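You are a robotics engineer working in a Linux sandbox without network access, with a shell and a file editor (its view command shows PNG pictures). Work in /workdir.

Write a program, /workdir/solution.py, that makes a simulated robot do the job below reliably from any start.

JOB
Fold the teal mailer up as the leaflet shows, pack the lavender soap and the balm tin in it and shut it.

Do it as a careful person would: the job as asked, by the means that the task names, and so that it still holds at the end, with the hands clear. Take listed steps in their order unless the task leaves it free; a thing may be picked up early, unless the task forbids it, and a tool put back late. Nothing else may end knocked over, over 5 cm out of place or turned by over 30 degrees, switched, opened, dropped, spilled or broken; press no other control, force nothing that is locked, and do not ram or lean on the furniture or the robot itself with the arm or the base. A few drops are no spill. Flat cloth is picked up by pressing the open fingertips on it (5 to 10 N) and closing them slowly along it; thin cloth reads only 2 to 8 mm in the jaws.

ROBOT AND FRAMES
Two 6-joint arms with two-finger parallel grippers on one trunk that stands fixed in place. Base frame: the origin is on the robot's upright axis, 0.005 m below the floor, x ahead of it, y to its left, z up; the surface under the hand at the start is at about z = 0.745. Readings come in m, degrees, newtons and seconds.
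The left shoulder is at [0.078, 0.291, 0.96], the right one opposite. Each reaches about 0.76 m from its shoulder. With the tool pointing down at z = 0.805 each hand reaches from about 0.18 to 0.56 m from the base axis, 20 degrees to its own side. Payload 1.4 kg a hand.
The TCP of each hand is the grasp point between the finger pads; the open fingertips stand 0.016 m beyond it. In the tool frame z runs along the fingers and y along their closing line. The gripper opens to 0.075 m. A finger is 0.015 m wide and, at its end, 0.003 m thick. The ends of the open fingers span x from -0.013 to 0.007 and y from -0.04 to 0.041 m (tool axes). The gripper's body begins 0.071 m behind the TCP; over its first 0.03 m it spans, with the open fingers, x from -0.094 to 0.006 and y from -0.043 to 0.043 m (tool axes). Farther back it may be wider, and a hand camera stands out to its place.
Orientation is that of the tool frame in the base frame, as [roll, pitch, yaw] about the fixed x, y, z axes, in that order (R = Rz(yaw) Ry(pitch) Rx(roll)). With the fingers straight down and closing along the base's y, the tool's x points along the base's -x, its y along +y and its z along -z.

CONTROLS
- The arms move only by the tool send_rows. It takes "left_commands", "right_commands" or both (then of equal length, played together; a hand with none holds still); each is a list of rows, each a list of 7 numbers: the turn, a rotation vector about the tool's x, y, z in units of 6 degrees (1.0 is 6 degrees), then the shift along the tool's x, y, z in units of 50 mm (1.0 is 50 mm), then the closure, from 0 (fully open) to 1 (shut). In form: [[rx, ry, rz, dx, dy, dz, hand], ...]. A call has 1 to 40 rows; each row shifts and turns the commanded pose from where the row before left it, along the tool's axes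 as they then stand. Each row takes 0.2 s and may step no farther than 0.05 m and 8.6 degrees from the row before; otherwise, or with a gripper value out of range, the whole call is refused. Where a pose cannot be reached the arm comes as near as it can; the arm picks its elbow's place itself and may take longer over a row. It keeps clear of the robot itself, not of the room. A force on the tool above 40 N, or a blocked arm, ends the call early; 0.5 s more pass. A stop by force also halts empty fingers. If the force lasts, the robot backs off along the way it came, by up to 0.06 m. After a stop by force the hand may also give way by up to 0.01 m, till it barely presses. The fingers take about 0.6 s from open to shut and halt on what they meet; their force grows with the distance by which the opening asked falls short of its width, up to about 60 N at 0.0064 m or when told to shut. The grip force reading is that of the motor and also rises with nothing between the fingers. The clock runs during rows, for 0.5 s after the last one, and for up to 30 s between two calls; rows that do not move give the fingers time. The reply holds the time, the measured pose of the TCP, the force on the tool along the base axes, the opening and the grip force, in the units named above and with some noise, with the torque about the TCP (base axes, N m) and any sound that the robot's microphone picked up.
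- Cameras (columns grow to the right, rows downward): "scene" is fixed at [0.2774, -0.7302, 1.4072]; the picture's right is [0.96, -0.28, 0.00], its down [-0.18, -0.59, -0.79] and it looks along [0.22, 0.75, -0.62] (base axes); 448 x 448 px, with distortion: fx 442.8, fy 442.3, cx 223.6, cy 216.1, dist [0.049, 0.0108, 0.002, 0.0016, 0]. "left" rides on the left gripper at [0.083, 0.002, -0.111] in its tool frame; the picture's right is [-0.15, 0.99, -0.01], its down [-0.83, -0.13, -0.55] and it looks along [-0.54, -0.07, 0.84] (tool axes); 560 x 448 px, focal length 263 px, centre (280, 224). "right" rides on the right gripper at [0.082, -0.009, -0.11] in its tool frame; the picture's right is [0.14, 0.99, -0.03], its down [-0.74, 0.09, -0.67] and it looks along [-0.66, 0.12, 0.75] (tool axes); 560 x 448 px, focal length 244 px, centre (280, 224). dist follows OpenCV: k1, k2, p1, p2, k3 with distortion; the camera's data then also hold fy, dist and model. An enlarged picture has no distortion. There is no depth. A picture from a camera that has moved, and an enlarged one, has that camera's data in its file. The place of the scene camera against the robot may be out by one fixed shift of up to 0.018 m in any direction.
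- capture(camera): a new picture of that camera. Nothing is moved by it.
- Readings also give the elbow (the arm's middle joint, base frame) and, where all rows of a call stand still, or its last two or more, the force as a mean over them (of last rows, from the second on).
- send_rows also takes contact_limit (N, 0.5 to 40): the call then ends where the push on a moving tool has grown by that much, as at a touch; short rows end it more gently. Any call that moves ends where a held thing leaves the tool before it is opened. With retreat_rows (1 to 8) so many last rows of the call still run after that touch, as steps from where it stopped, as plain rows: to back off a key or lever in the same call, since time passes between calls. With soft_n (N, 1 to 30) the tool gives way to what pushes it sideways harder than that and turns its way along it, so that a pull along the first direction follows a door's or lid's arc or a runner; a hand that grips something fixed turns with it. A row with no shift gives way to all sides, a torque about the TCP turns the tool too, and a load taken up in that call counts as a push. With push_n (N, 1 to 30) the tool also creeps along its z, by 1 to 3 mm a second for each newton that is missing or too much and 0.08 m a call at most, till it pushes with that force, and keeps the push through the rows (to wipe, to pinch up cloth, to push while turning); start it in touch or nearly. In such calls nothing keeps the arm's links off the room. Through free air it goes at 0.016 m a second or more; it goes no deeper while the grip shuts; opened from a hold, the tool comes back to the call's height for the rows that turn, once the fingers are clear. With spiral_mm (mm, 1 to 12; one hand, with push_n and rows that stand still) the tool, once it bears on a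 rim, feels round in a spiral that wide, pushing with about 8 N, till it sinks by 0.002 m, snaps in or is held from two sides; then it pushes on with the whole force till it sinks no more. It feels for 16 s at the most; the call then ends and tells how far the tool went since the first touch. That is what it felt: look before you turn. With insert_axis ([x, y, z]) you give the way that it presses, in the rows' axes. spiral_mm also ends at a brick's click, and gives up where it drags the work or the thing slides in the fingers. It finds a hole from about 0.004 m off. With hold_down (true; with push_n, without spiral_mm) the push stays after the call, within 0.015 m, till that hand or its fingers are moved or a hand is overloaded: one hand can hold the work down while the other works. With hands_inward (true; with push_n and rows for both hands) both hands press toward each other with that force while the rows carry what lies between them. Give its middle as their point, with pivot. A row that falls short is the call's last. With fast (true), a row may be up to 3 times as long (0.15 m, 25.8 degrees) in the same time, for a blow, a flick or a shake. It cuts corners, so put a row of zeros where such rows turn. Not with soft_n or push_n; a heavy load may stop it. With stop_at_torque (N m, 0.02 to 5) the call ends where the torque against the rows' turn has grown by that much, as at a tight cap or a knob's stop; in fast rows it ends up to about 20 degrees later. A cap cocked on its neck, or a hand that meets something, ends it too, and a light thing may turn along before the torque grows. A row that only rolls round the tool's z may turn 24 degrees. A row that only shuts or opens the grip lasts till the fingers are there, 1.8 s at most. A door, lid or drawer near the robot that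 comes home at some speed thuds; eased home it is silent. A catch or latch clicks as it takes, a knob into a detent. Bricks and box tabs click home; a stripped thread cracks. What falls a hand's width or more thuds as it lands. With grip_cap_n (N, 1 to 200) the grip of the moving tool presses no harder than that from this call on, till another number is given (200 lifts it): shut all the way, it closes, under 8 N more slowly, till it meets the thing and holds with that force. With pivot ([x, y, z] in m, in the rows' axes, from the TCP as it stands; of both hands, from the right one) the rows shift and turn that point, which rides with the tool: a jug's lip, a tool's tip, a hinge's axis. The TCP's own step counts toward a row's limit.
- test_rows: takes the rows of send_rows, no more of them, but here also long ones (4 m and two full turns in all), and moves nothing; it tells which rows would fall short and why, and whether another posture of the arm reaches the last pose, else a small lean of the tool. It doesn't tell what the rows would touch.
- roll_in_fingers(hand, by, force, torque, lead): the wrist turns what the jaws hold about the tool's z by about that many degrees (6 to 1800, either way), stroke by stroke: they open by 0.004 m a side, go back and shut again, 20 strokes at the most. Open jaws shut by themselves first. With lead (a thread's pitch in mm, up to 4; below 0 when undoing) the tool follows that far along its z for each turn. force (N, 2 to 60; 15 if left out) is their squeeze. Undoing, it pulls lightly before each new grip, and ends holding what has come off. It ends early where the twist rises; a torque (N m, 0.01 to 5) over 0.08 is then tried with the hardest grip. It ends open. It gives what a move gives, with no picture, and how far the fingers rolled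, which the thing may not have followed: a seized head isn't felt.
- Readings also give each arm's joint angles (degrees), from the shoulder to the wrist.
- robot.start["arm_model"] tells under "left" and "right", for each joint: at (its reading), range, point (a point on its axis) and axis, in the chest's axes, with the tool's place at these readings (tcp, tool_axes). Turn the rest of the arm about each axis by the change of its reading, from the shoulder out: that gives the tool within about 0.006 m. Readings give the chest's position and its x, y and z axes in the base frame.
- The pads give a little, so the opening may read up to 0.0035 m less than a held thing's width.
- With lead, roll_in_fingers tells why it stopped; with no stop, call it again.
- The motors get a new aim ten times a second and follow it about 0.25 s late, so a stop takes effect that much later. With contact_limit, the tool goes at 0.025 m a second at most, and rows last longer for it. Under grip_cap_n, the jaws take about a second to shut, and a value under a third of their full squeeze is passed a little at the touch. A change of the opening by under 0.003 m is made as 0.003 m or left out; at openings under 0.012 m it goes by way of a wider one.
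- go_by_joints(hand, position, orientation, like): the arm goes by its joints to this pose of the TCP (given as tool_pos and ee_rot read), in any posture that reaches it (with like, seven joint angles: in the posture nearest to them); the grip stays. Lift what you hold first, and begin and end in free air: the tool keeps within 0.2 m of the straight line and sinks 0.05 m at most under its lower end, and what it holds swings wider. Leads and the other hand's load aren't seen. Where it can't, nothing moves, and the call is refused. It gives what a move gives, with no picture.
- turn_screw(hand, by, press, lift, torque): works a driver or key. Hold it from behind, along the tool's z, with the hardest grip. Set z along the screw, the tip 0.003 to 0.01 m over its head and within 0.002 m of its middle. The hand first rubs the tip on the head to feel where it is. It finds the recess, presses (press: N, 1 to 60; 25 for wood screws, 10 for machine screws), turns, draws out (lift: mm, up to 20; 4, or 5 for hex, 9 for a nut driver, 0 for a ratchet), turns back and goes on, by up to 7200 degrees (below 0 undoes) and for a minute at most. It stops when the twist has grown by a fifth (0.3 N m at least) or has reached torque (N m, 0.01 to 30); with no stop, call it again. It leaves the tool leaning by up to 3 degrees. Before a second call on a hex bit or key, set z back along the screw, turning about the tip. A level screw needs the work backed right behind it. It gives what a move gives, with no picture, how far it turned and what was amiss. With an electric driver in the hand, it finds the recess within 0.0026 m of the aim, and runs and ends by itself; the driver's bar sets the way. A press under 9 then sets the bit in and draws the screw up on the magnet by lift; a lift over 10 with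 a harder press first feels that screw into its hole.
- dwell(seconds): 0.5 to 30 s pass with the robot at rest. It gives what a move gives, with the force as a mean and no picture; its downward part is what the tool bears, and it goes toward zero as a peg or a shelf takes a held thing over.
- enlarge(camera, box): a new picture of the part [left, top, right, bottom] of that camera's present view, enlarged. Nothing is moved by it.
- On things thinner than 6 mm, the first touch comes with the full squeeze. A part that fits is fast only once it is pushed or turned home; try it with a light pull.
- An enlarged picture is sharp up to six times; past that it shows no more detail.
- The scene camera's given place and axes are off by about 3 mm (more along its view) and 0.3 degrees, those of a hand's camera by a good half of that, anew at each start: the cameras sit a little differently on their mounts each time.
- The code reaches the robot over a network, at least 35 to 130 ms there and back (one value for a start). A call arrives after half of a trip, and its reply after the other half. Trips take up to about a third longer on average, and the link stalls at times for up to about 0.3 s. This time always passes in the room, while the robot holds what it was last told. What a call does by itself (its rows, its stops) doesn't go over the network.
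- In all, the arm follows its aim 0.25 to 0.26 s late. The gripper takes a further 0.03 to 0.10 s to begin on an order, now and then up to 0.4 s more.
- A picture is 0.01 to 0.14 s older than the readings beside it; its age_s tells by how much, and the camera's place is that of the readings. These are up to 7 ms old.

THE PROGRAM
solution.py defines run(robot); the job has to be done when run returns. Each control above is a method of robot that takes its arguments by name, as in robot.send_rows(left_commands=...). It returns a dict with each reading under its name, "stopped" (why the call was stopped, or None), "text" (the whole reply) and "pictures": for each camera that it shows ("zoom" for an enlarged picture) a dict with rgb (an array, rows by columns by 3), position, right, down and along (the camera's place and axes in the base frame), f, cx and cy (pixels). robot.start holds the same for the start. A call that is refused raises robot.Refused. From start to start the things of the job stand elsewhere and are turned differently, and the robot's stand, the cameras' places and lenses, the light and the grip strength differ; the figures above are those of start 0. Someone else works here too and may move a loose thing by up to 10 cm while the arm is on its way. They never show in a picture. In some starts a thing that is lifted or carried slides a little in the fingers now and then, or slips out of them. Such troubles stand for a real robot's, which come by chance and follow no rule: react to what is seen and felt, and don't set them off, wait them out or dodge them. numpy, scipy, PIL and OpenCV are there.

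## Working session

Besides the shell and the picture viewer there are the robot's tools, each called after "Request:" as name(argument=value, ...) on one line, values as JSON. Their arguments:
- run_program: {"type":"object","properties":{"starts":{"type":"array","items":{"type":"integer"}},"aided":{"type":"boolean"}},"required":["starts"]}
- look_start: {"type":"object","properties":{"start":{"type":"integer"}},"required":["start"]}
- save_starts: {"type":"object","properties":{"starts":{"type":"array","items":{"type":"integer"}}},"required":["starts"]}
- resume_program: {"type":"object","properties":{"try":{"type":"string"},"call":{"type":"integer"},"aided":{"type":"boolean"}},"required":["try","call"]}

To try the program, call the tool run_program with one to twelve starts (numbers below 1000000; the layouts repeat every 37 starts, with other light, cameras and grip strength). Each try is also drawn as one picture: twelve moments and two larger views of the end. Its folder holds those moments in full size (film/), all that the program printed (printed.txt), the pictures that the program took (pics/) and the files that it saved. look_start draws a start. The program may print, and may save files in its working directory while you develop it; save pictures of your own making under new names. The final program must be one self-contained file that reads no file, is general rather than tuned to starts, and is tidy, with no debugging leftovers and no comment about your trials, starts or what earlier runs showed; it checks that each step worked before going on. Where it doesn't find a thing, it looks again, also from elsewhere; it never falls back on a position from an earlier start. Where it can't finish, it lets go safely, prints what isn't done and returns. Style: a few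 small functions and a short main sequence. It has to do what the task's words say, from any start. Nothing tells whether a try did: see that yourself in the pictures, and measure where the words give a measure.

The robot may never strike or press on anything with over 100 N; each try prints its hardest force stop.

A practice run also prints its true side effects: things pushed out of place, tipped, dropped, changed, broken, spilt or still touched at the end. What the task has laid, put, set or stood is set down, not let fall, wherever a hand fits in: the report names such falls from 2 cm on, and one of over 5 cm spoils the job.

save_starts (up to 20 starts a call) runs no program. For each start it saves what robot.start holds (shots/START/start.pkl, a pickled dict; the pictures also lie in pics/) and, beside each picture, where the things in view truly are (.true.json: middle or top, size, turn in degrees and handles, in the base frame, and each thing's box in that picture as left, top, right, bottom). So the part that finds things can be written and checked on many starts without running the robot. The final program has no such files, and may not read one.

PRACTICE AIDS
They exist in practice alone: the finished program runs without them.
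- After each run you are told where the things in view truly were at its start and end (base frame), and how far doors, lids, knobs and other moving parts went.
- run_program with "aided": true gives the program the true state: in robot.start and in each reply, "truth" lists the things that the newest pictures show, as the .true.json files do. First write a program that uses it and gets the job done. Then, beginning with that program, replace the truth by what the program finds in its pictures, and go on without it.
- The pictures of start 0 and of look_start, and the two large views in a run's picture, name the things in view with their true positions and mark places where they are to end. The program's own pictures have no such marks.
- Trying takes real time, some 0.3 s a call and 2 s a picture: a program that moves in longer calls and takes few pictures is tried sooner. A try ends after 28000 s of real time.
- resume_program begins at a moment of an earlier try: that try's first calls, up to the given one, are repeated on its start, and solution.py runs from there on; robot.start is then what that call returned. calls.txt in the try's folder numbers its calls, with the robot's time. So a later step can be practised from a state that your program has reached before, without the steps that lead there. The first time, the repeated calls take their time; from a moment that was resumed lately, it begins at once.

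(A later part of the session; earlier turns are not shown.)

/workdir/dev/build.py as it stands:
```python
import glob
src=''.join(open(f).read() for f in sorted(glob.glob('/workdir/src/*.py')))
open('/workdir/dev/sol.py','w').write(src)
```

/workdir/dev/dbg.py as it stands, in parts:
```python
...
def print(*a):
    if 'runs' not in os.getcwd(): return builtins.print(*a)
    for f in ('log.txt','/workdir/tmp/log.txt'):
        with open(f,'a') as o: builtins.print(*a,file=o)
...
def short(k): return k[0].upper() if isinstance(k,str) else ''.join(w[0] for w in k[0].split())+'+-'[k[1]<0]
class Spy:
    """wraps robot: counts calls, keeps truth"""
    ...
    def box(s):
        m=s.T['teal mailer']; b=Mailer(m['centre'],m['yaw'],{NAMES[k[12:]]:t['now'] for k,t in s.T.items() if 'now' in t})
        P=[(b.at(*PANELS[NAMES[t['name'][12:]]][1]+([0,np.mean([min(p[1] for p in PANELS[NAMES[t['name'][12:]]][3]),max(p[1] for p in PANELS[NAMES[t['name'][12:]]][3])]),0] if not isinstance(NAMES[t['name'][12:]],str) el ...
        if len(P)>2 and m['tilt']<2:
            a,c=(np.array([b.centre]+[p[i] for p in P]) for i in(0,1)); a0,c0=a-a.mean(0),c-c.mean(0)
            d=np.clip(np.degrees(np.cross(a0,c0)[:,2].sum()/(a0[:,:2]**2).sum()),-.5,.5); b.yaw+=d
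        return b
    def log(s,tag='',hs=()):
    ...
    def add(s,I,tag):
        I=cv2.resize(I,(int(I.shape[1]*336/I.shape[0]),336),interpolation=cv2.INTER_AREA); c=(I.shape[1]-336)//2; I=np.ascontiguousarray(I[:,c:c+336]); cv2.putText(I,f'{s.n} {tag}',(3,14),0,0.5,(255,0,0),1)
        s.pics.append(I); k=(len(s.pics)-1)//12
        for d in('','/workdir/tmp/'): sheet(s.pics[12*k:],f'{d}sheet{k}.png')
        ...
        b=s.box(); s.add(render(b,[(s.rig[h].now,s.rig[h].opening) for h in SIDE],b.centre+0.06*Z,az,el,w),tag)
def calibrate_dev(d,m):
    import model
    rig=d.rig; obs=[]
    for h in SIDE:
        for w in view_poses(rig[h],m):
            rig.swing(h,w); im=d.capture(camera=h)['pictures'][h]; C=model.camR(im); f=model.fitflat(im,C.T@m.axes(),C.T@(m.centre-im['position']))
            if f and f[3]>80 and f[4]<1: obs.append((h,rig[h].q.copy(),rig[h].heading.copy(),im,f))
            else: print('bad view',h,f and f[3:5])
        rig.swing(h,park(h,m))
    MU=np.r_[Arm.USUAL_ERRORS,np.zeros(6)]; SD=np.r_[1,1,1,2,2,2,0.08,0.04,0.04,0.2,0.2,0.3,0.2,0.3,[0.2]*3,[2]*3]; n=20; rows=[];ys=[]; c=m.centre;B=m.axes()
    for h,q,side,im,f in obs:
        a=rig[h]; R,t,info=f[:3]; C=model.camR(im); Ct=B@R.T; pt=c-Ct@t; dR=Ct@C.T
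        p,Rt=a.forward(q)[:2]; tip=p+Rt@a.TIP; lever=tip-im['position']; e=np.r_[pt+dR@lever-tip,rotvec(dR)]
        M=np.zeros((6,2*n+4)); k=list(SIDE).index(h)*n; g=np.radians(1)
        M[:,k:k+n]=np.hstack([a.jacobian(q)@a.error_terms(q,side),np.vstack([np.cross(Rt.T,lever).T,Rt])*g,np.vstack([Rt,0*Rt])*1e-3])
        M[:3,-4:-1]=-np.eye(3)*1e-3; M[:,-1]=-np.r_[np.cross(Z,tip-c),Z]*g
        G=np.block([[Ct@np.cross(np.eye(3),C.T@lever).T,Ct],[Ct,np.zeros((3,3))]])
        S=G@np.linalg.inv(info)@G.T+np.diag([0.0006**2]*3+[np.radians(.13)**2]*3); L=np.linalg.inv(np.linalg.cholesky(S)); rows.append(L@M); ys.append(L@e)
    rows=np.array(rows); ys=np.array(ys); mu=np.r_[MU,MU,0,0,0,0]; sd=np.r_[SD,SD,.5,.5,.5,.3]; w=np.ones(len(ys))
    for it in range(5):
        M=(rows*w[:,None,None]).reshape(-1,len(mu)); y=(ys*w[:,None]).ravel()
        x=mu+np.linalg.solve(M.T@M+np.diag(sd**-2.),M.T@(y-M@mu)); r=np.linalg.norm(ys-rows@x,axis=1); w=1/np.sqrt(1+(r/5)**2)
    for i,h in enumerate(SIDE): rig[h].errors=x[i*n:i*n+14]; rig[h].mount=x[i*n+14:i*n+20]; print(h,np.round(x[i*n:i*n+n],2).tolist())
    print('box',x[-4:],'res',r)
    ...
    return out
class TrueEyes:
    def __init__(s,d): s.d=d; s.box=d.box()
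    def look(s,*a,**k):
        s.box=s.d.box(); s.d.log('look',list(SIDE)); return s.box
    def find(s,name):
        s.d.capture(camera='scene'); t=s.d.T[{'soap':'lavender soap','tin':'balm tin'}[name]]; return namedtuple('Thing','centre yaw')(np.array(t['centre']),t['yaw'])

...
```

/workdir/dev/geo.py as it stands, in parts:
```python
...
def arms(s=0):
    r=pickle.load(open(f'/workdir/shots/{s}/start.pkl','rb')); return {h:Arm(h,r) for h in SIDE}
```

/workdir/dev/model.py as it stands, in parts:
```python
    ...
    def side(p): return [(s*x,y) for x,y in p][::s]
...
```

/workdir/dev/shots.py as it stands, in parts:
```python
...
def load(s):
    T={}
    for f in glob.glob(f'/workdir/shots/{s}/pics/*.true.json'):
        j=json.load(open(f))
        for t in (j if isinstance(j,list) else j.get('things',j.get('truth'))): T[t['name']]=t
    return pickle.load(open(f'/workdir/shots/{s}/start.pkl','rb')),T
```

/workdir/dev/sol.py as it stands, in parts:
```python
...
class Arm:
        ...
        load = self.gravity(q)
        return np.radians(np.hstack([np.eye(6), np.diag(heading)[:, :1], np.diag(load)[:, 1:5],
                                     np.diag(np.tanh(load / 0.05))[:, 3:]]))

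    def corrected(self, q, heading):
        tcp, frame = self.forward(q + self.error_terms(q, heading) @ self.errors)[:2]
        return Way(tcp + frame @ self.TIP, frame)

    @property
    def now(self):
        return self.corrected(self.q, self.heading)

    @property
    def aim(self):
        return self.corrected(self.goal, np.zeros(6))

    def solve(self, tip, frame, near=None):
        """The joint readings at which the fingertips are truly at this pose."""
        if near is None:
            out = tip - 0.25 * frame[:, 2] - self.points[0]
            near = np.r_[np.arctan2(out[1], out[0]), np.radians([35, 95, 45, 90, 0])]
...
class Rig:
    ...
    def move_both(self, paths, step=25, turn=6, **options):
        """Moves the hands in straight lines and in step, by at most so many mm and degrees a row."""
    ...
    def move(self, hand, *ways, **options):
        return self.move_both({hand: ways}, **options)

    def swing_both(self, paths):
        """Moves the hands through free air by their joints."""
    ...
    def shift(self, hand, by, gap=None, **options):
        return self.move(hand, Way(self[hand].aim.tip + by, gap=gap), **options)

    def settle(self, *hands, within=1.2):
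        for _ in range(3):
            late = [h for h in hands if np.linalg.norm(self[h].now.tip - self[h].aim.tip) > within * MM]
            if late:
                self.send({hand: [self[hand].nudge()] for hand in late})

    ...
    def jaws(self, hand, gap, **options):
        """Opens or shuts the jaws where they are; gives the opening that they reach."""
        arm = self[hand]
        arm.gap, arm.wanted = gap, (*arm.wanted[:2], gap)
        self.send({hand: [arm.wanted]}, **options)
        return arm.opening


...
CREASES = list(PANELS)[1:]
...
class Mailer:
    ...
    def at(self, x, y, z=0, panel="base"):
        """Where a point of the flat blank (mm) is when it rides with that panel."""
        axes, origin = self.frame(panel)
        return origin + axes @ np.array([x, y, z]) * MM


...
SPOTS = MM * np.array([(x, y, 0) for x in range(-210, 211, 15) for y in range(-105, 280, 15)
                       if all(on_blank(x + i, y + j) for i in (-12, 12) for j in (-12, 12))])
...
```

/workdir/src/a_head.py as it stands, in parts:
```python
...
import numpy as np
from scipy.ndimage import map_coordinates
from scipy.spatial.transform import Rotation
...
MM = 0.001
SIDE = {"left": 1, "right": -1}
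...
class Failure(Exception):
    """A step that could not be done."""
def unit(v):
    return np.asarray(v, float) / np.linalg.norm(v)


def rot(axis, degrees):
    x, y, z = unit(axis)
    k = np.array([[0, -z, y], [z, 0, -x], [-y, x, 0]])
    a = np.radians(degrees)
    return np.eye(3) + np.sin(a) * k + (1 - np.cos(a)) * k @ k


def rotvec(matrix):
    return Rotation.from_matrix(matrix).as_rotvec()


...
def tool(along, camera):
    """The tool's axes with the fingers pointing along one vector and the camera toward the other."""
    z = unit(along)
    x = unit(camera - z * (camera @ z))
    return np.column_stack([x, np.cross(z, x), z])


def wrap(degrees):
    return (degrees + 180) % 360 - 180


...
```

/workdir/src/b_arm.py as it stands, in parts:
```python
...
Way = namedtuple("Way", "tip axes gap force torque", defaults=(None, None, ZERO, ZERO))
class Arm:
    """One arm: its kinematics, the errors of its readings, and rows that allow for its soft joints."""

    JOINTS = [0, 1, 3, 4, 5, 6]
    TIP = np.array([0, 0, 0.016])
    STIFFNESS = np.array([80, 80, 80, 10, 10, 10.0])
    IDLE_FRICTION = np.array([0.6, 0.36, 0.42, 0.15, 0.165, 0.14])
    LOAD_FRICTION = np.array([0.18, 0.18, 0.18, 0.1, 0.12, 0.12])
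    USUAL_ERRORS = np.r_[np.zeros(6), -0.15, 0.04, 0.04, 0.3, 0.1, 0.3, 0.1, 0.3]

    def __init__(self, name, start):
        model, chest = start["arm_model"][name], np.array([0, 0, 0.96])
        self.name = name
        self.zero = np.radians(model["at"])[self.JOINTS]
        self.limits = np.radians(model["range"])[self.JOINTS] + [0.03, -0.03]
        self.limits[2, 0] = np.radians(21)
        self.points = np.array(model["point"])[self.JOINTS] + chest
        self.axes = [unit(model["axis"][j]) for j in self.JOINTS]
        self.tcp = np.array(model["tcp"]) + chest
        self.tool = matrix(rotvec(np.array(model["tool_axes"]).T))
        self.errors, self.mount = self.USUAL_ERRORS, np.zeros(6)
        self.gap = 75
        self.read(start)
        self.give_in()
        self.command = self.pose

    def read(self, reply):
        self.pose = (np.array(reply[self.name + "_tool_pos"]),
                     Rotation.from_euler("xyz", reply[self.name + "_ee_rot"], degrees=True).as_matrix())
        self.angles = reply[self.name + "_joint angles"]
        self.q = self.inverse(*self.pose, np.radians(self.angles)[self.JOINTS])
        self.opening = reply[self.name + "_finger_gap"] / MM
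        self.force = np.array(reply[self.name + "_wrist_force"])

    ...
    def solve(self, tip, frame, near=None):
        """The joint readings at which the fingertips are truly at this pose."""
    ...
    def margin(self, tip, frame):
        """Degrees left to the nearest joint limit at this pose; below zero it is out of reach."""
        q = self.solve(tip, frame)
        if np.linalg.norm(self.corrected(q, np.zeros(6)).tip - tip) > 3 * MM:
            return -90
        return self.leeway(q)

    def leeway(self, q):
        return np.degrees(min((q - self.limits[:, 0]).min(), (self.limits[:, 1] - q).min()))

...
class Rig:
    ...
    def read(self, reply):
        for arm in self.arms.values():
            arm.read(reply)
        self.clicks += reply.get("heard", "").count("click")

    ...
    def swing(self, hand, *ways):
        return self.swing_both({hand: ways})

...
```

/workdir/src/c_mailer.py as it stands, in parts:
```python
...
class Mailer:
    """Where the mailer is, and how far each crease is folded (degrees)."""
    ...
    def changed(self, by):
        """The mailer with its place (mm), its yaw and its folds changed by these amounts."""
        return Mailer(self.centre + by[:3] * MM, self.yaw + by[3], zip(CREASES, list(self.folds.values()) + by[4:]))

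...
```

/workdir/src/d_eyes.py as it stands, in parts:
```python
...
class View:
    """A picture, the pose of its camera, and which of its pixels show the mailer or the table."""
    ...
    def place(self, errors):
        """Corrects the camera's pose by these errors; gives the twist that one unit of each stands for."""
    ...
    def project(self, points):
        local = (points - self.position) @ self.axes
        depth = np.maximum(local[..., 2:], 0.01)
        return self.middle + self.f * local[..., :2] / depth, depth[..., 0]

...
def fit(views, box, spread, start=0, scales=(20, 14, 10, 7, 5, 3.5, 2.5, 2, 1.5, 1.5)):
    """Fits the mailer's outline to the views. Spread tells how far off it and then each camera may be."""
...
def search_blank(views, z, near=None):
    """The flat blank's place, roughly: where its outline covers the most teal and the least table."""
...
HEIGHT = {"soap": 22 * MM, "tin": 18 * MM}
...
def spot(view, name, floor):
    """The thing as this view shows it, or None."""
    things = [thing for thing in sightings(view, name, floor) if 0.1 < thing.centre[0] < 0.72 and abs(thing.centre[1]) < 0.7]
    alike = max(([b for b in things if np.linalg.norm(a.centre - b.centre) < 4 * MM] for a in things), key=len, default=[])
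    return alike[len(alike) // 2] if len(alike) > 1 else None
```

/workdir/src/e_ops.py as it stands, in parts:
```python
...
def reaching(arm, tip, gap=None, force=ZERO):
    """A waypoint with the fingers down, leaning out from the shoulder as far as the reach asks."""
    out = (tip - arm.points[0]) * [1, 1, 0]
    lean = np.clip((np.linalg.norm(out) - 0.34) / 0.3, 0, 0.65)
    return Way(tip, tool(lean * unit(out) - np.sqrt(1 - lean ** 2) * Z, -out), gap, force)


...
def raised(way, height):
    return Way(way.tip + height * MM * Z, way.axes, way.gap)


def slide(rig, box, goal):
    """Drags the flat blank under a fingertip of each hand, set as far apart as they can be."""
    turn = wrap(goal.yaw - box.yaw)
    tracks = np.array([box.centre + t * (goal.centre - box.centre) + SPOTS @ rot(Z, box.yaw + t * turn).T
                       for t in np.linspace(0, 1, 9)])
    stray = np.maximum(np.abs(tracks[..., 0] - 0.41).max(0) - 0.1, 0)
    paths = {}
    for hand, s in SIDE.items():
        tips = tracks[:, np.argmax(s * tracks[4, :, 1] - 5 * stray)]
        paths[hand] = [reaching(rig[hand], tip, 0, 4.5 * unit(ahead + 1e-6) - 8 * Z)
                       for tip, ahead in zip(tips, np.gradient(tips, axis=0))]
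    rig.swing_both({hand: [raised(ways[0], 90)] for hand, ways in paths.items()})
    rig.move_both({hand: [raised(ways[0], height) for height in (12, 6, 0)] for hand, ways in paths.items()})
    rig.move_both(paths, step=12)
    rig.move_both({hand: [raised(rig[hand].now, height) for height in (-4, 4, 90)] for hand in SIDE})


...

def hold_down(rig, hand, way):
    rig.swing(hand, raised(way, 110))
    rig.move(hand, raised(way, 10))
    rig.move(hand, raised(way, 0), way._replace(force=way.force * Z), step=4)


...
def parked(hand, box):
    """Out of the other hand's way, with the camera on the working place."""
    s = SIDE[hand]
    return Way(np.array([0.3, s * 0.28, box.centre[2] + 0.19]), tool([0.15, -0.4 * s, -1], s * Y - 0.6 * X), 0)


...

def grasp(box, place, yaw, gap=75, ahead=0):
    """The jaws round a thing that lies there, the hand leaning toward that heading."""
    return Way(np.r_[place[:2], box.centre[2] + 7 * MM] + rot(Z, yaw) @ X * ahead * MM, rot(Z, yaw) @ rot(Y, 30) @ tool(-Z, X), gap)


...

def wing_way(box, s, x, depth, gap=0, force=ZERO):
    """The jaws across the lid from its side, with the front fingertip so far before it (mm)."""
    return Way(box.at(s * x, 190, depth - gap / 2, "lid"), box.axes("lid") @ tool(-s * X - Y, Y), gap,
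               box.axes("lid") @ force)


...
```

View /workdir/tmp/a.png

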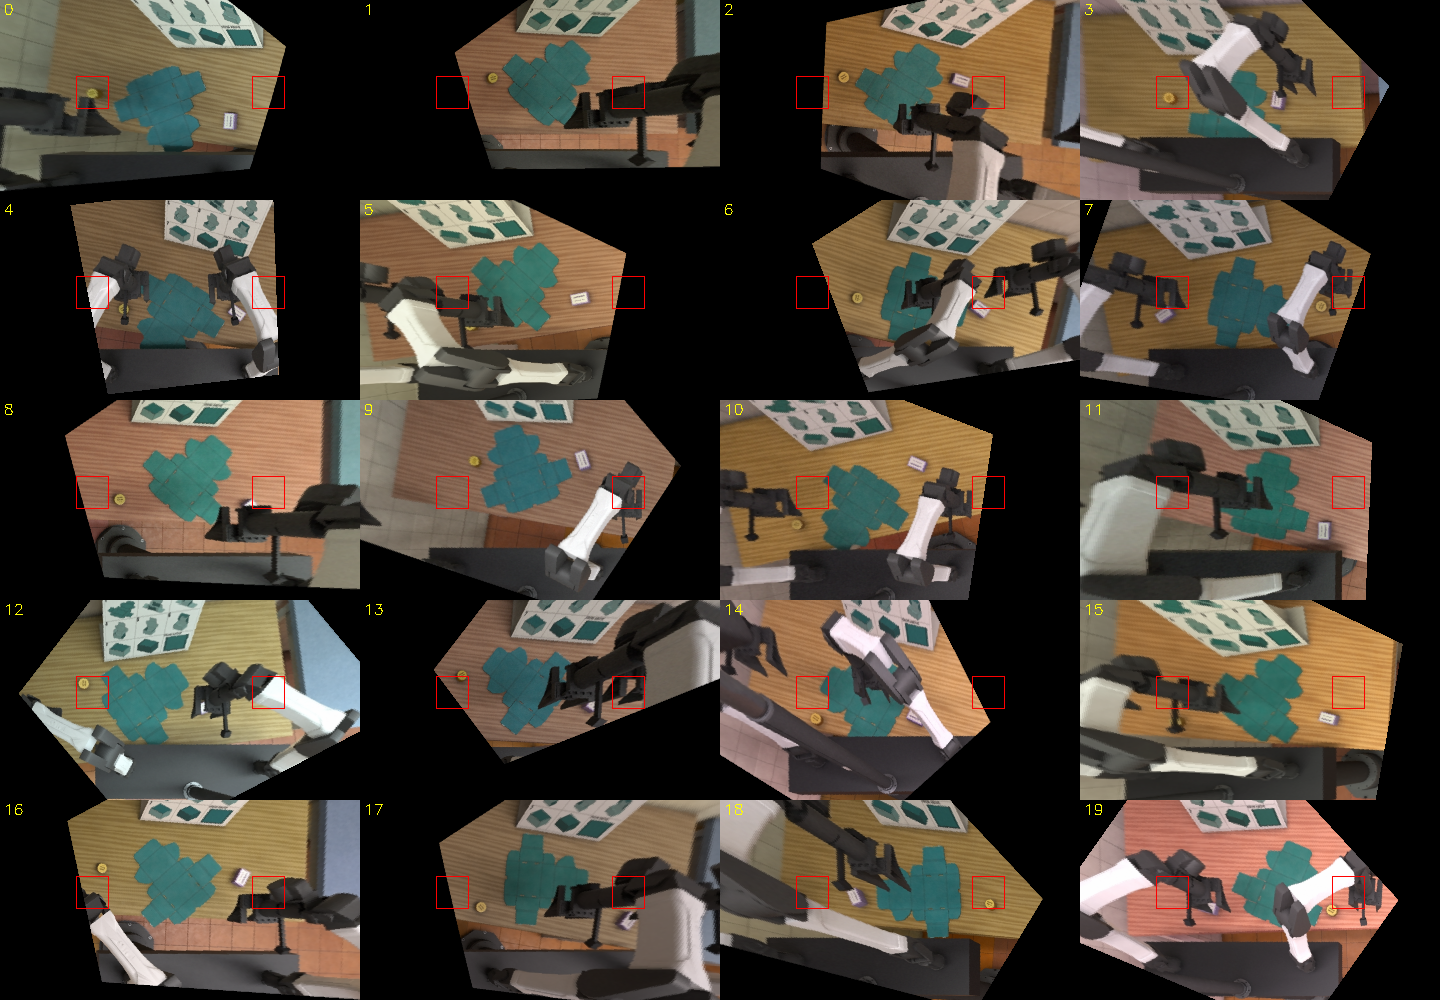

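```bash
cd /workdir && sed -i 's/        self.errors, self.mount = self.USUAL_ERRORS, np.zeros(6)\n//' src/b_arm.py && python3 - <<'E'
import re
p='src/b_arm.py'; s=open(p).read()
s=s.replace("""        self.errors, self.mount = self.USUAL_ERRORS, np.zeros(6)
        self.gap = 75
""","""        self.errors, self.gap = self.USUAL_ERRORS, 75
""")
s=s.replace("""        return self.leeway(q)

""","""        camera = tip + frame @ self.CAMERA
        return min(self.leeway(q), (camera[0] - 0.16) / (2 * MM))

""")
s=s.replace("""    TIP = np.array([0, 0, 0.016])
""","""    TIP = np.array([0, 0, 0.016])
    CAMERA = np.array([0.1, 0, -0.14])
""")
s=s.replace('"""Degrees left to the nearest joint limit at this pose; below zero it is out of reach."""','"""Degrees left to the nearest joint limit or to the trunk at this pose; below zero it is out of reach."""')
open(p,'w').write(s)
p='src/d_eyes.py'; s=open(p).read()
s+='''

class Eyes:
    """Keeps track of the mailer, and learns from the flat blank how far off the cameras and the arms are."""

    PARTS = {"scene": slice(0, 6), "left": slice(6, 26), "right": slice(26, 46)}
    HAND_SPREAD = [2, 2, 2, 0.2, 0.2, 0.2, 1, 1, 1, 2, 2, 2, 0.08, 0.04, 0.04, 0.2, 0.2, 0.3, 0.2, 0.3]

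    def __init__(self, rig):
        self.rig, self.box = rig, Mailer([0.38, 0, 0.744], 0)
        self.overview = View(rig.robot.start["pictures"]["scene"])
        self.errors = np.r_[np.zeros(12), Arm.USUAL_ERRORS, np.zeros(6), Arm.USUAL_ERRORS]
        self.covariance = np.diag(np.square([10, 10, 10, 0.3, 0.3, 0.3] + 2 * self.HAND_SPREAD))

    def view(self, camera, centre=None, radius=None):
        """A new picture: of a hand's camera, or of the scene camera round that place."""
        if camera in SIDE:
            view = View(self.rig.robot.capture(camera=camera)["pictures"][camera], self.rig[camera])
        else:
            pixel, depth = self.overview.project(centre)
            half, size = self.overview.f * radius / depth, self.overview.teal.shape[::-1]
            part = np.clip([pixel - half, pixel + half], 0, size).astype(int).ravel().tolist()
            view = View(self.rig.robot.enlarge(camera=camera, box=part)["pictures"]["zoom"])
        view.place(self.errors[self.PARTS[camera]])
        return view

    def views(self, centre, radius):
        return [self.view(camera, centre, radius) for camera in self.PARTS]

    def calibrate(self, views):
        """Improves the errors' estimate by views of the flat blank."""
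        blank, measured = self.box, []
        for view in views:
            found = fit([view], blank, np.r_[np.zeros(20), np.repeat([20, 4], 3)])
            if found.matched > 2 * found.missed + 150:
                jitter = np.diag(np.repeat([0.7, 0.13 if view.arm else 0.02], 3) ** 2)
                weight = np.linalg.inv(np.linalg.inv(found.information[20:, 20:] + 1e-3 * np.eye(6)) + jitter)
                measured.append((view, blank.axes().T @ (view.position - blank.centre), blank.axes().T @ view.axes, weight))
        if any(sum(entry[0].arm is arm for entry in measured) < 2 for arm in self.rig.arms.values()):
            raise Failure("the blank is not seen well enough")
        prior, change = np.linalg.inv(block_diag(self.covariance, np.diag([900, 900, 100, 25]))), np.zeros(50)
        for tolerance in (100, 50, 25, 12, 6, 4, 4, 4):
            box = blank.changed(np.r_[change[46:], np.zeros(len(CREASES))])
            information, pull = prior, -prior @ change
            for view, position, axes, weight in measured:
                part, twists = self.PARTS[view.arm.name if view.arm else "scene"], np.zeros((50, 6))
                twists[part], twists[46:] = view.place(self.errors[part] + change[part]), -box.twists()[:4]
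                slopes = np.linalg.solve(view.twists().T, twists.T)
                miss = np.r_[view.axes.T @ (box.at(*position / MM) - view.position) / MM,
                             np.degrees(rotvec(view.axes.T @ box.axes() @ axes))]
                weighted = slopes.T @ weight / (1 + miss @ weight @ miss / tolerance ** 2)
                information, pull = information + weighted @ slopes, pull + weighted @ miss
            change += np.linalg.solve(information, pull)
        self.box, self.errors, self.covariance = box, self.errors + change[:46], np.linalg.inv(information)[:46, :46]
        for hand in SIDE:
            self.rig[hand].errors = self.errors[self.PARTS[hand]][6:]

    def doubt(self, view):
        """How far off (mm, degrees) a view's camera may still be."""
        part = self.PARTS[view.arm.name if view.arm else "scene"]
        slopes = np.linalg.solve(view.twists().T, view.place(self.errors[part]).T)
        holding = view.arm and (view.arm.load.any() or view.arm.opening > view.arm.gap + 1)
        return np.repeat([2, 1] if holding else [1, 0.25] if view.arm else [1, 0.02], 3)

    def look(self, expected):
        """Finds the mailer near the state that it is expected in."""
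        moved, turned = np.linalg.norm(expected.centre - self.box.centre) / MM, abs(wrap(expected.yaw - self.box.yaw))
        bent = np.array([abs(expected.folds[crease] - self.box.folds[crease]) for crease in CREASES])
        spread = np.r_[[10 + moved / 5] * 2, 0, 4 + turned / 5, np.minimum(3 + bent / 2, 12)]
        views = self.views(expected.at(0, 30, 40), 0.33)
        self.box = fit(views, expected, np.concatenate([spread, *map(self.doubt, views)])).box
        return self.box

    def find_blank(self):
        self.box = search_blank(self.views(self.box.centre, 0.55), self.box.centre[2])
        return self.box
'''
s=s.replace('''        part = self.PARTS[view.arm.name if view.arm else "scene"]
        slopes = np.linalg.solve(view.twists().T, view.place(self.errors[part]).T)
        holding''','''        holding''')
open(p,'w').write(s)
p='src/a_head.py'; s=open(p).read()
s=s.replace("from scipy.ndimage","from scipy.linalg import block_diag\nfrom scipy.ndimage")
open(p,'w').write(s)
p='src/e_ops.py'; s=open(p).read()
s=s.replace('''def slide(rig, box, goal):''','''# Poses for looking at the blank: x, y toward the hand's side, height, the camera's heading, and leans inward and ahead.
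OUTLOOKS = [(0.37, 0.22, 0.14, 180, 45, 0), (0.42, 0.12, 0.12, 170, 25, 15), (0.33, 0.15, 0.15, 120, 0, 0),
            (0.42, 0.2, 0.16, 70, 25, 0), (0.36, 0.03, 0.13, 90, 0, 0), (0.32, 0.05, 0.14, 150, 0, 15),
            (0.4, -0.02, 0.13, 200, 20, 20), (0.33, 0.06, 0.13, 190, -25, 15)]


def survey(rig, eyes, outlooks):
    """Finds the blank, and calibrates the arms on pictures of it."""
    box = eyes.find_blank()
    views = eyes.views(box.at(0, 80), 0.3)
    for hand, s in SIDE.items():
        for x, y, height, heading, inward, ahead in outlooks:
            way = Way(np.array([x, s * y, box.centre[2] + height]),
                      rot(X, -s * inward) @ rot(Y, -ahead) @ tool(-Z, rot(Z, s * heading) @ X))
            if rig[hand].margin(*way[:2]) > 3:
                rig.swing(hand, way)
                views.append(eyes.view(hand))
        rig.swing(hand, parked(hand, box))
    eyes.calibrate(views)


def slide(rig, box, goal):''',1)
open(p,'w').write(s)
E
python3 dev/build.py; cd tmp; python3 - <<'E'
import sys; sys.path.insert(0,'/workdir/dev')
from geo import *
A=arms(0)
for h,s in SIDE.items():
    print([round(A[h].margin(np.array([x,s*y,.746+hg]),rot(X,-s*i)@rot(Y,-a)@tool(-Z,rot(Z,s*he)@X))) for x,y,hg,he,i,a in OUTLOOKS], A[h].margin(*parked(h,Mailer([0,0,.746],0))[:2]))
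E
grep -h " g[0-9]" /workdir/runs/059_start0/log.txt | tail -5
```

```text
[27, 57, 24, 17, 18, 20, 52, 12] 23.785402311397327
[27, 57, 24, 17, 18, 20, 52, 12] 23.766035047231625
[232] . box[380 -1 747] y-96 t0 r[83 37 18] e[9 5 3] f[3 2 13] g11.6 F82 B81 fe+90 be+90 o+90 t+60 i+118 fe-73 be-69
[233] . box[380 -1 747] y-96 t0 r[83 36 17] e[9 4 2] f[2 1 17] g11.6 F82 B82 fe+90 be+90 o+90 t+63 i+116 fe-73 be-69
[234] . box[380 -1 747] y-96 t0 r[83 34 15] e[9 2 0] f[1 1 22] g11.6 F82 B82 fe+90 be+90 o+90 t+65 i+114 fe-73 be-69
[235] . box[380 -1 747] y-96 t0 r[83 34 15] e[9 2 0] f[2 1 21] g11.3 F82 B82 fe+90 be+90 o+90 t+67 i+113 fe-73 be-69
[236] . box[379 -1 747] y-96 t0 r[84 40 21] e[10 6 -3] f[0 2 -3] g11.3 F83 B82 fe+90 be+90 o+90 t+64 i+116 fe-73 be-69
```

```bash
cd /workdir && python3 - <<'E'
p='src/e_ops.py'; s=open(p).read()
a=s.index('def grasp(box'); b=s.index('def wing_way')
s=s[:a]+'''def find(rig, eyes, name):
    """Where a thing was seen last; if it is not known, the scene camera and then the hands search for it."""
    for y in (-0.3, 0.3):
        if not eyes.things[name]:
            eyes.notice(eyes.view("scene", np.array([0.4, y, eyes.floor]), 0.35), name)
    for outlook in SEARCH_OUTLOOKS:
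        for hand in SIDE:
            if not eyes.things[name]:
                eyes.notice(view_from(rig, eyes, hand, outlook), name)
                rig.swing(hand, parked(hand, eyes.box))
    if not eyes.things[name]:
        raise Failure(f"the {name} is not to be seen")
    return eyes.things[name]


def grasp(centre, heading, lean, gap=None):
    """The jaws round a thing that lies there, the hand leaning toward that heading."""
    return Way(centre + 8 * MM * Z, rot(Z, heading) @ rot(Y, lean) @ tool(-Z, X), gap)


def easiest_grasp(arm, name, thing):
    """The heading and the lean for taking a thing: square to it and as for packing, if the reach allows."""
    if name == "soap":
        options = [(thing.yaw + end + skew, abs(skew) / 4) for end in (0, 180) for skew in (0, 10, -10, 20, -20)]
    else:
        options = [(180 + skew, abs(skew) / 100) for skew in range(-120, 121, 20)]

    def ease(heading, cost, lean):
        way = grasp(thing.centre, heading, lean)
        return min(10, *(arm.margin(*raised(way, height)[:2]) for height in (0, 70))) - cost - abs(lean - PACKING_LEAN) / 10

    heading, _, lean = max(((*option, lean) for option in options for lean in (0, 15, 30, 45)), key=lambda entry: ease(*entry))
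    return heading, lean


def pick(rig, eyes, name):
    """Looks at a thing from close by and grips it; gives the hand and its lean."""
    for _ in range(6):
        thing = find(rig, eyes, name)
        hand = "left" if thing.centre[1] > 0 else "right"
        rig.swing(hand, raised(grasp(thing.centre, *easiest_grasp(rig[hand], name, thing), 75), 70))
        seen = eyes.notice(eyes.view(hand), name)
        if seen and np.linalg.norm(seen.centre - thing.centre) < 25 * MM:
            heading, lean = easiest_grasp(rig[hand], name, seen)
            way = grasp(seen.centre, heading, lean)
            rig.move(hand, raised(way, 30))
            rig.settle(hand, within=2)
            rig.move(hand, way, step=8)
            if rig[hand].now.tip[2] < way.tip[2] + 6 * MM and 38 < rig.jaws(hand, 0, grip_cap_n=25) < 62:
                return hand, lean
            rig.jaws(hand, 75)
            rig.move(hand, raised(way, 90))
        rig.swing(hand, parked(hand, eyes.box))
    raise Failure(f"the {name} cannot be gripped")


def holds(arm):
    return arm.opening > 35


def set_aside(rig, eyes, name, places):
    """Carries a thing, low over the table, to the one of these places that is on its side."""
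    for _ in range(4):
        hand, lean = pick(rig, eyes, name)
        width, way = rig[hand].opening, grasp(places[hand], 180, lean)
        rig.shift(hand, 18 * MM * Z, step=8)
        rig.move(hand, raised(way, 16), step=15)
        rig.move(hand, way, step=4)
        arrived = holds(rig[hand])
        rig.jaws(hand, min(width + 15, 75))
        rig.move(hand, raised(way, 70))
        eyes.notice(eyes.view(hand), name)
        rig.swing(hand, parked(hand, eyes.box))
        if arrived:
            return
    raise Failure(f"the {name} keeps slipping out of the fingers")


def room(place, box):
    """How far a place is from the blank's way to the middle, and from where the work is done."""
    stages = [box, *route(box)]
    swept = np.vstack([tracks(a, b).reshape(-1, 3) for a, b in zip(stages, stages[1:])])
    return min(np.linalg.norm(swept - place, axis=1).min() - 0.02, abs(place[1]) - 0.29)


def make_room(rig, eyes):
    """Sets the soap and the tin aside if they lie in the way."""
    places = {hand: max((np.array([x, s * y, eyes.floor]) for y in np.arange(0.38, 0.55, 0.02) for x in (0.47, 0.5, 0.44)),
                        key=lambda place: min(room(place, eyes.box), 0.07)) for hand, s in SIDE.items()}
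    for name in HEIGHT:
        if room(find(rig, eyes, name).centre, eyes.box) < 0.055:
            set_aside(rig, eyes, name, places)


def lay_in(rig, box, hand, s):
    """Lifts what the hand holds over the wall and sets it down in that half of the box; tells whether it got there."""
    width = rig[hand].opening
    x = s * min(57.5 - width / 2, 32)
    way = grasp(box.at(x, 7, 1.5), box.yaw - 90, PACKING_LEAN)
    beside, over = Way(box.at(-SIDE[hand] * 170, -35, 105), way.axes), Way(box.at(x, -35, 105))
    rig.shift(hand, 18 * MM * Z, step=8)
    for ways in ([beside], [over, Way(box.at(x, 4, 80))]):
        if holds(rig[hand]):
            rig.move(hand, *ways, step=20)
    arrived = False
    if holds(rig[hand]):
        rig.settle(hand)
        rig.move(hand, raised(way, 10), step=10)
        rig.move(hand, way, step=3)
        arrived = holds(rig[hand])
        rig.jaws(hand, width + 7)
        rig.move(hand, Way(box.at(x, -8, 75)), over, beside)
    return arrived


def pack(rig, eyes, name):
    """Puts a thing into the box, and again if it slips."""
    for _ in range(6):
        hand, lean = pick(rig, eyes, name)
        box = eyes.look(eyes.box)
        arrived = lay_in(rig, box, hand, -SIDE[hand])
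        thing = eyes.notice(view_from(rig, eyes, hand, INTO_BOX), name)
        rig.swing(hand, parked(hand, box))
        if arrived:
            return
    raise Failure(f"the {name} does not get into the box")


'''+s[b:]
a=s.index('# Poses for looking'); b=s.index('def hold_down')
s=s[:a]+'''# Poses for looking: x, y toward the hand's side, height, the camera's heading, and the leans inward and ahead.
INTO_BOX = (0.36, 0.03, 0.13, 90, 0, 0)
BLANK_OUTLOOKS = [(0.37, 0.22, 0.14, 180, 45, 0), (0.42, 0.12, 0.12, 170, 25, 15), (0.33, 0.15, 0.15, 120, 0, 0),
                  (0.42, 0.2, 0.16, 70, 25, 0), INTO_BOX, (0.32, 0.05, 0.14, 150, 0, 15),
                  (0.4, -0.02, 0.13, 200, 20, 20), (0.33, 0.06, 0.13, 190, -25, 15)]
SEARCH_OUTLOOKS = [(0.3, 0.33, 0.22, 180, 0, -10), (0.44, 0.45, 0.2, 200, 0, 0), (0.48, 0.25, 0.2, 130, 0, 10), INTO_BOX]
PACKING_LEAN = 30


def view_from(rig, eyes, hand, outlook):
    s, (x, y, height, heading, inward, ahead) = SIDE[hand], outlook
    axes = rot(X, -s * inward) @ rot(Y, -ahead) @ tool(-Z, rot(Z, s * heading) @ X)
    rig.swing(hand, Way(np.array([x, s * y, eyes.floor + height]), axes, 0))
    return eyes.view(hand)


def survey(rig, eyes, outlooks):
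    """Finds the blank, and calibrates the arms on pictures of it."""
    box = eyes.find_blank()
    views = eyes.views(box.at(0, 80), 0.3)
    for hand in SIDE:
        views += [view_from(rig, eyes, hand, outlook) for outlook in outlooks]
        rig.swing(hand, parked(hand, box))
    eyes.calibrate(views)


def front_hand(box):
    return "left" if np.cos(np.radians(box.yaw)) < 0 else "right"


def route(box):
    """The stages by which the blank gets to the middle, with its lid to one side."""
    turn = wrap(90 + SIDE[front_hand(box)] * 75 - box.yaw)
    stages = []
    for yaw in np.linspace(box.yaw, box.yaw + turn, int(abs(turn) / 55) + 2)[1:]:
        span = SPOTS @ rot(Z, yaw).T
        stages.append(Mailer(box.centre * Z + 0.365 * X - (span.max(0) + span.min(0)) / 2, yaw))
    return stages


def tracks(box, goal):
    """The ways of the blank's spots as it slides to the goal."""
    return np.array([box.centre + t * (goal.centre - box.centre) + SPOTS @ rot(Z, box.yaw + t * wrap(goal.yaw - box.yaw)).T
                     for t in np.linspace(0, 1, 9)])


def slide(rig, box, goal):
    """Drags the flat blank under a fingertip of each hand, set as far apart as they can be."""
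    ways = tracks(box, goal)
    stray = np.maximum(np.abs(ways[..., 0] - 0.41).max(0) - 0.1, 0)
    paths = {}
    for hand, s in SIDE.items():
        tips = ways[:, np.argmax(s * ways[4, :, 1] - 5 * stray)]
        paths[hand] = [reaching(rig[hand], tip, 0, 4.5 * unit(ahead + 1e-6) - 8 * Z)
                       for tip, ahead in zip(tips, np.gradient(tips, axis=0))]
    rig.swing_both({hand: [raised(path[0], 90)] for hand, path in paths.items()})
    rig.move_both({hand: [raised(path[0], height) for height in (12, 6, 0)] for hand, path in paths.items()})
    rig.move_both(paths, step=12)
    rig.move_both({hand: [raised(rig[hand].now, height) for height in (-4, 4, 60)] for hand in SIDE})
    rig.swing_both({hand: [parked(hand, box)] for hand in SIDE})


def line_up(rig, eyes):
    """Slides the blank to the middle, with its lid to one side."""
    for _ in range(6):
        box, goal = eyes.box, route(eyes.box)[0]
        if abs(wrap(goal.yaw - box.yaw)) < 7 and np.linalg.norm(goal.centre - box.centre) < 20 * MM:
            return
        slide(rig, box, goal)
        eyes.look(eyes.find_blank())
    raise Failure("the blank does not slide into place")


'''+s[b:]
open(p,'w').write(s)
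p='src/d_eyes.py'; s=open(p).read()
s=s.replace("""        self.overview = View""","""        self.things = dict.fromkeys(HEIGHT)
        self.overview = View""")
s=s.replace('''    def view(self, camera''','''    @property
    def floor(self):
        return self.box.centre[2] - 1.5 * MM

    def view(self, camera''')
s+='''
    def notice(self, view, name):
        self.things[name] = spot(view, name, self.floor)
        return self.things[name]
'''
open(p,'w').write(s)
E
python3 dev/build.py
cat > dev/de.py <<'E'
# dev: real Eyes with comparison against truth
from dbg import *
import time
TN={'soap':'lavender soap','tin':'balm tin'}
_vi=View.__init__
def vi(self,picture,arm=None):
    _vi(self,picture,arm); self.picture=picture
View.__init__=vi
def pack_view(v): return (v.picture,v.arm and v.arm.name,v.q,v.heading)
def diff(b,t,g=None):
    o=f"d{(t.axes().T@(b.centre-t.centre)*1000).round(1)} dy{wrap(b.yaw-t.yaw):.1f} "
    return ' '.join(o.split())+' '+' '.join(f"{short(k)}{b.folds[k]:.0f}/{t.folds[k]:.0f}" for k in CREASES if abs(b.folds[k]-t.folds[k])>2.5)
class DevEyes(Eyes):
    cheat=False; gauge=(np.zeros(3),0,np.zeros(3)); nl=0
    def truth(s):
        d=s.rig.robot
        if 'teal mailer' not in d.T: return None
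        t=d.box(); dc,dy,c0=s.gauge
        return Mailer(c0+dc+rot(Z,dy)@(t.centre-c0),t.yaw+dy,t.folds)
    def views(s,*a):
        s.last=super().views(*a); return s.last
    def calibrate(s,views):
        d=s.rig.robot; t0=time.time(); rec=dict(views=[pack_view(v) for v in views],box=s.box,errors=s.errors,cov=s.covariance)
        pickle.dump(rec,open(f'cal{d.n}.pk','wb'))
        super().calibrate(views); s.gauge=DevEyes.gauge; t=s.truth()
        print(f'[{d.n}] calibrated {time.time()-t0:.1f}s',t and diff(s.box,t))
        for k,p in s.PARTS.items(): print('    ',k,' '.join(f'{v:.2f}' for v in s.errors[p]))
        if t: s.gauge=(s.box.centre-t.centre,wrap(s.box.yaw-t.yaw),t.centre)
    def look(s,expected,*a,**k):
        d=s.rig.robot; before=s.box; b=super().look(expected,*a,**k); t=s.truth(); who=sys._getframe(1).f_code.co_name
        if t:
            d.log(who); print('      look',diff(b,t))
            pickle.dump(dict(views=[pack_view(v) for v in s.last],doubt=[s.doubt(v) for v in s.last],errors=s.errors,before=before,expected=expected,truth=t,tilt=d.T['teal mailer']['tilt'],who=who,hands={h:(s.rig[h].now,s.rig[h].opening) for h in SIDE}),open(f'look{d.n:04d}.pk','wb'))
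            if s.cheat: s.box=Mailer(np.r_[t.centre[:2],before.centre[2]],t.yaw,t.folds)
        else: print(f"[{d.n}] {who} box{(b.centre*1000).round().astype(int)} y{b.yaw:.0f} "+' '.join(f"{short(k)}{v:.0f}" for k,v in b.folds.items() if abs(v)>2.5))
        return s.box
    def notice(s,view,name):
        th=super().notice(view,name); d=s.rig.robot; t=d.T.get(TN[name])
        print(f'[{d.n}] notice',name,view.arm and view.arm.name,th and ((th.centre[:2]*1000).round(),round(th.yaw)),t and (t['centre'],t['yaw'],t['tilt']))
        if not th and view.arm: pickle.dump(dict(view=pack_view(view),errors=s.errors,floor=s.floor,name=name),open(f'miss{d.n:04d}.pk','wb'))
        return th
def begin(robot,state=None,cheat=False):
    d=Spy(robot,state); eyes=DevEyes.__new__(DevEyes)
    if state: eyes.__dict__.update(d.mem['eyes']); eyes.rig=d.rig
    else: eyes.__init__(d.rig)
    eyes.cheat=cheat; d.eyes=eyes
    return d,d.rig,eyes
def mark(d,name):
    d.mem['eyes']={k:v for k,v in d.eyes.__dict__.items() if k not in('rig','last')}; d.mark(name)
E
python3 - <<'E'
p='/workdir/dev/dbg.py'; s=open(p).read()
s=s.replace("-.5,.5); b.yaw+=d","-.5,.5); b=Mailer(b.centre,b.yaw+d,b.folds)")
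a=s.index('def calibrate_dev'); b=s.index('class TrueEyes'); s=s[:a]+s[b:]
open(p,'w').write(s)
E
cat > solution.py <<'E'
import sys; sys.path.insert(0,'/workdir/dev')
from de import *
def run(robot):
    d,rig,eyes=begin(robot)
    rig.swing_both({h:[parked(h,eyes.box)] for h in SIDE})
    survey(rig,eyes,BLANK_OUTLOOKS[::2])
    v=eyes.last[0].picture; print({k:v[k] for k in v if k!='rgb'},v['rgb'].shape,{k:x for k,x in d.sc.items() if k!='rgb'})
    for v in eyes.last: d.add(v.picture['rgb'],'')
    make_room(rig,eyes)
    line_up(rig,eyes)
    survey(rig,eyes,BLANK_OUTLOOKS)
    mark(d,'a')
E
```

```text
(no output)
```

Request:
run_program(starts=[0], aided=true)

```text
start 0: the program ran to its end; ended at 131 s after 108 calls; force stops 0; side effects: none; picture: runs/080_start0/film.png
truly, at the start (base frame, m): teal mailer middle [0.424, 0.087, 0.747], turned 111.0 degrees; lavender soap middle [0.304, -0.266, 0.756], turned 176.0 degrees; teal mailer inside top [0.421, 0.086, 0.748], turned 111.0 degrees; balm tin middle [0.436, 0.391, 0.754], turned -72.0 degrees; teal mailer right back ear middle [0.304, 0.159, 0.747], turned to 0.0 degrees (shut 90.0, open 0.0); teal mailer right lid wing middle [0.224, 0.119, 0.747], turned to 0.0 degrees (shut 90.0, open 0.0); teal mailer right outer wall middle [0.382, 0.201, 0.747], turned to -0.0 degrees (shut 90.0, open 0.0); teal mailer right wall top middle [0.369, 0.234, 0.747], turned to 0.0 degrees (shut 90.0, open 0.0); teal mailer back wall middle [0.341, 0.056, 0.747], turned to -0.0 degrees (shut 90.0, open 0.0); teal mailer left lid wing middle [0.295, -0.07, 0.747], turned to 0.0 degrees (shut 90.0, open 0.0); teal mailer right inner wall middle [0.357, 0.267, 0.747], turned to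 0.0 degrees (shut 90.0, open 0.0); teal mailer lid middle [0.259, 0.025, 0.747], turned to -0.0 degrees (shut 90.0, open 0.0); teal mailer tuck flap middle [0.181, -0.005, 0.747], turned to -0.0 degrees (shut 90.0, open 0.0); teal mailer left back ear middle [0.381, -0.047, 0.747], turned to 0.0 degrees (shut 90.0, open 0.0); teal mailer right front ear middle [0.468, 0.221, 0.747], turned to -0.0 degrees (shut 90.0, open 0.0); teal mailer front wall middle [0.507, 0.119, 0.747], turned to 0.0 degrees (shut 90.0, open 0.0)
truly, at the end (base frame, m): teal mailer middle [0.373, 0.077, 0.747], turned 164.0 degrees; lavender soap middle [0.478, -0.374, 0.756], turned -180.0 degrees; teal mailer inside top [0.371, 0.073, 0.748], turned 164.0 degrees; balm tin middle [0.436, 0.391, 0.754], turned -72.0 degrees; teal mailer right front ear middle [0.292, 0.192, 0.747], turned to 0.0 degrees (shut 90.0, open 0.0); teal mailer tuck flap middle [0.299, -0.173, 0.747], turned to -0.0 degrees (shut 90.0, open 0.0); teal mailer front wall middle [0.397, 0.162, 0.747], turned to -0.0 degrees (shut 90.0, open 0.0); teal mailer right outer wall middle [0.256, 0.111, 0.747], turned to 0.0 degrees (shut 90.0, open 0.0); teal mailer right wall top middle [0.222, 0.121, 0.747], turned to 0.0 degrees (shut 90.0, open 0.0); teal mailer right inner wall middle [0.188, 0.131, 0.747], turned to 0.0 degrees (shut 90.0, open 0.0); teal mailer lid middle [0.323, -0.093, 0.747], turned to 0.0 degrees (shut 90.0, open 0.0); teal mailer left lid wing middle [0.42, -0.121, 0.747], turned to 0.0 degrees (shut 90.0, open 0.0); teal mailer right lid wing middle [0.226, -0.064, 0.747], turned to 0.1 degrees (shut 90.0, open 0.0); teal mailer left front ear middle [0.503, 0.13, 0.747], turned to 0.0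 degrees (shut 90.0, open 0.0); teal mailer right back ear middle [0.242, 0.024, 0.747], turned to 0.0 degrees (shut 90.0, open 0.0); teal mailer back wall middle [0.347, -0.009, 0.747], turned to -0.0 degrees (shut 90.0, open 0.0)
truly, parts that move: teal mailer right back ear turns from 90 (shut) to 0 (open) degrees: 0 at the start, 0 to 0 on the way, 0 at the end; teal mailer right lid wing turns from 90 (shut) to 0 (open) degrees: 0 at the start, 0 to 0.1 on the way, 0.1 at the end; teal mailer right outer wall turns from 90 (shut) to 0 (open) degrees: -0 at the start, -0 to -0 on the way, 0 at the end; teal mailer right wall top turns from 90 (shut) to 0 (open) degrees: 0 at the start, 0 to 0 on the way, 0 at the end; teal mailer back wall turns from 90 (shut) to 0 (open) degrees: -0 at the start, -0 to -0 on the way, -0 at the end; teal mailer left lid wing turns from 90 (shut) to 0 (open) degrees: 0 at the start, 0 to 0 on the way, 0 at the end; teal mailer right inner wall turns from 90 (shut) to 0 (open) degrees: 0 at the start, 0 to 0 on the way, 0 at the end; teal mailer lid turns from 90 (shut) to 0 (open) degrees: -0 at the start, -0 to -0 on the way, 0 at the end
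```

```bash
cd /workdir && cat tmp/log.txt
```

```text
[25] calibrated 0.4s d[-2.8 -2.3 -3.6] dy-0.7 
     scene 2.82 8.74 7.46 -0.18 0.40 0.29
     left 1.36 0.01 -3.45 -0.06 0.18 0.09 -0.72 -0.17 0.23 -1.47 -2.17 -1.52 -0.20 0.05 0.05 0.40 0.09 0.12 0.08 0.55
     right -0.31 -0.67 -1.47 -0.06 -0.24 -0.15 -1.88 0.82 -0.31 0.87 -1.95 3.77 -0.20 0.03 0.05 0.46 0.10 0.13 0.01 0.47
{'position': array([ 0.3, -0.7,  1.4]), 'right': array([ 1. , -0.3,  0. ]), 'down': array([-0.2, -0.6, -0.8]), 'along': array([ 0.2,  0.8, -0.6]), 'f': 769.4, 'cx': 349.5, 'cy': 199.7, 'age_s': 0.029} (448, 448, 3) {'position': array([ 0.3, -0.7,  1.4]), 'right': array([ 1. , -0.3,  0. ]), 'down': array([-0.2, -0.6, -0.8]), 'along': array([ 0.2,  0.8, -0.6]), 'f': 442.8, 'cx': 223.6, 'cy': 216.1, 'fy': 442.3, 'dist': array([0., 0., 0., 0., 0.]), 'model': 'radial', 'age_s': 0.03}
[26] notice soap None (array([ 303., -267.]), 175) ([0.304, -0.266, 0.756], 176.0, 0)
[28] notice soap right (array([ 298., -266.]), 175) ([0.304, -0.266, 0.756], 176.0, 0)
[40] notice soap right (array([ 466., -379.]), 180) ([0.478, -0.374, 0.756], -180.0, 0)
[42] notice tin None None ([0.436, 0.391, 0.754], -72.0, 0)
[43] notice tin None None ([0.436, 0.391, 0.754], -72.0, 0)
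[45] notice tin left (array([436., 387.]), 44) ([0.436, 0.391, 0.754], -72.0, 0)
[57] line_up box[382 88 747] y159 t0 
      look d[1.5 1.3 0. ] dy0.1 
[68] line_up box[373 77 747] y164 t0 
      look d[1.5 1.5 0. ] dy0.0 
[108] calibrated 0.9s d[-0.7 0.7 -4.4] dy-0.7 
     scene -0.72 9.95 8.61 -0.14 0.51 0.34
     left 1.42 -0.56 -4.76 -0.18 0.09 0.02 -0.61 -0.42 0.70 -1.89 -1.99 -1.43 -0.09 0.07 0.05 0.43 0.04 0.14 0.01 0.91
     right -1.03 -1.12 -1.12 -0.15 -0.12 -0.00 -1.57 0.35 0.28 0.44 -1.78 4.05 -0.12 0.05 0.06 0.50 0.08 0.17 -0.05 0.73
MARK 080_start0/a call 108
```

```bash
cd /workdir && cat > solution.py <<'E'
import sys; sys.path.insert(0,'/workdir/dev')
from de import *
def run(robot):
    d,rig,eyes=begin(robot,'080_start0/a')
    z=eyes.box.centre[2]
    for h,s in SIDE.items():
        for p in (eyes.box.at(0,40-100*s),eyes.box.at(-100,0)):
            w=reaching(rig[h],p,0); rig.swing(h,raised(w,40)); rig.move(h,raised(w,14))
            o=[]
            for hh in (10,6,4,2,0,-2,-4,-8,-12,-20):
                rig.move(h,raised(w,hh),step=2); o.append(f'{hh}:{(rig[h].now.tip[2]-z)*1000:.1f}/{rig[h].force[2]:.1f}')
            print(h,p*1000,*o); rig.move(h,raised(w,40))
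        rig.swing(h,parked(h,eyes.box))
        d.add(eyes.view(h).picture['rgb'],h)
        rig.jaws(h,75); d.add(eyes.view(h).picture['rgb'],h)
E
```

```text
(no output)
```

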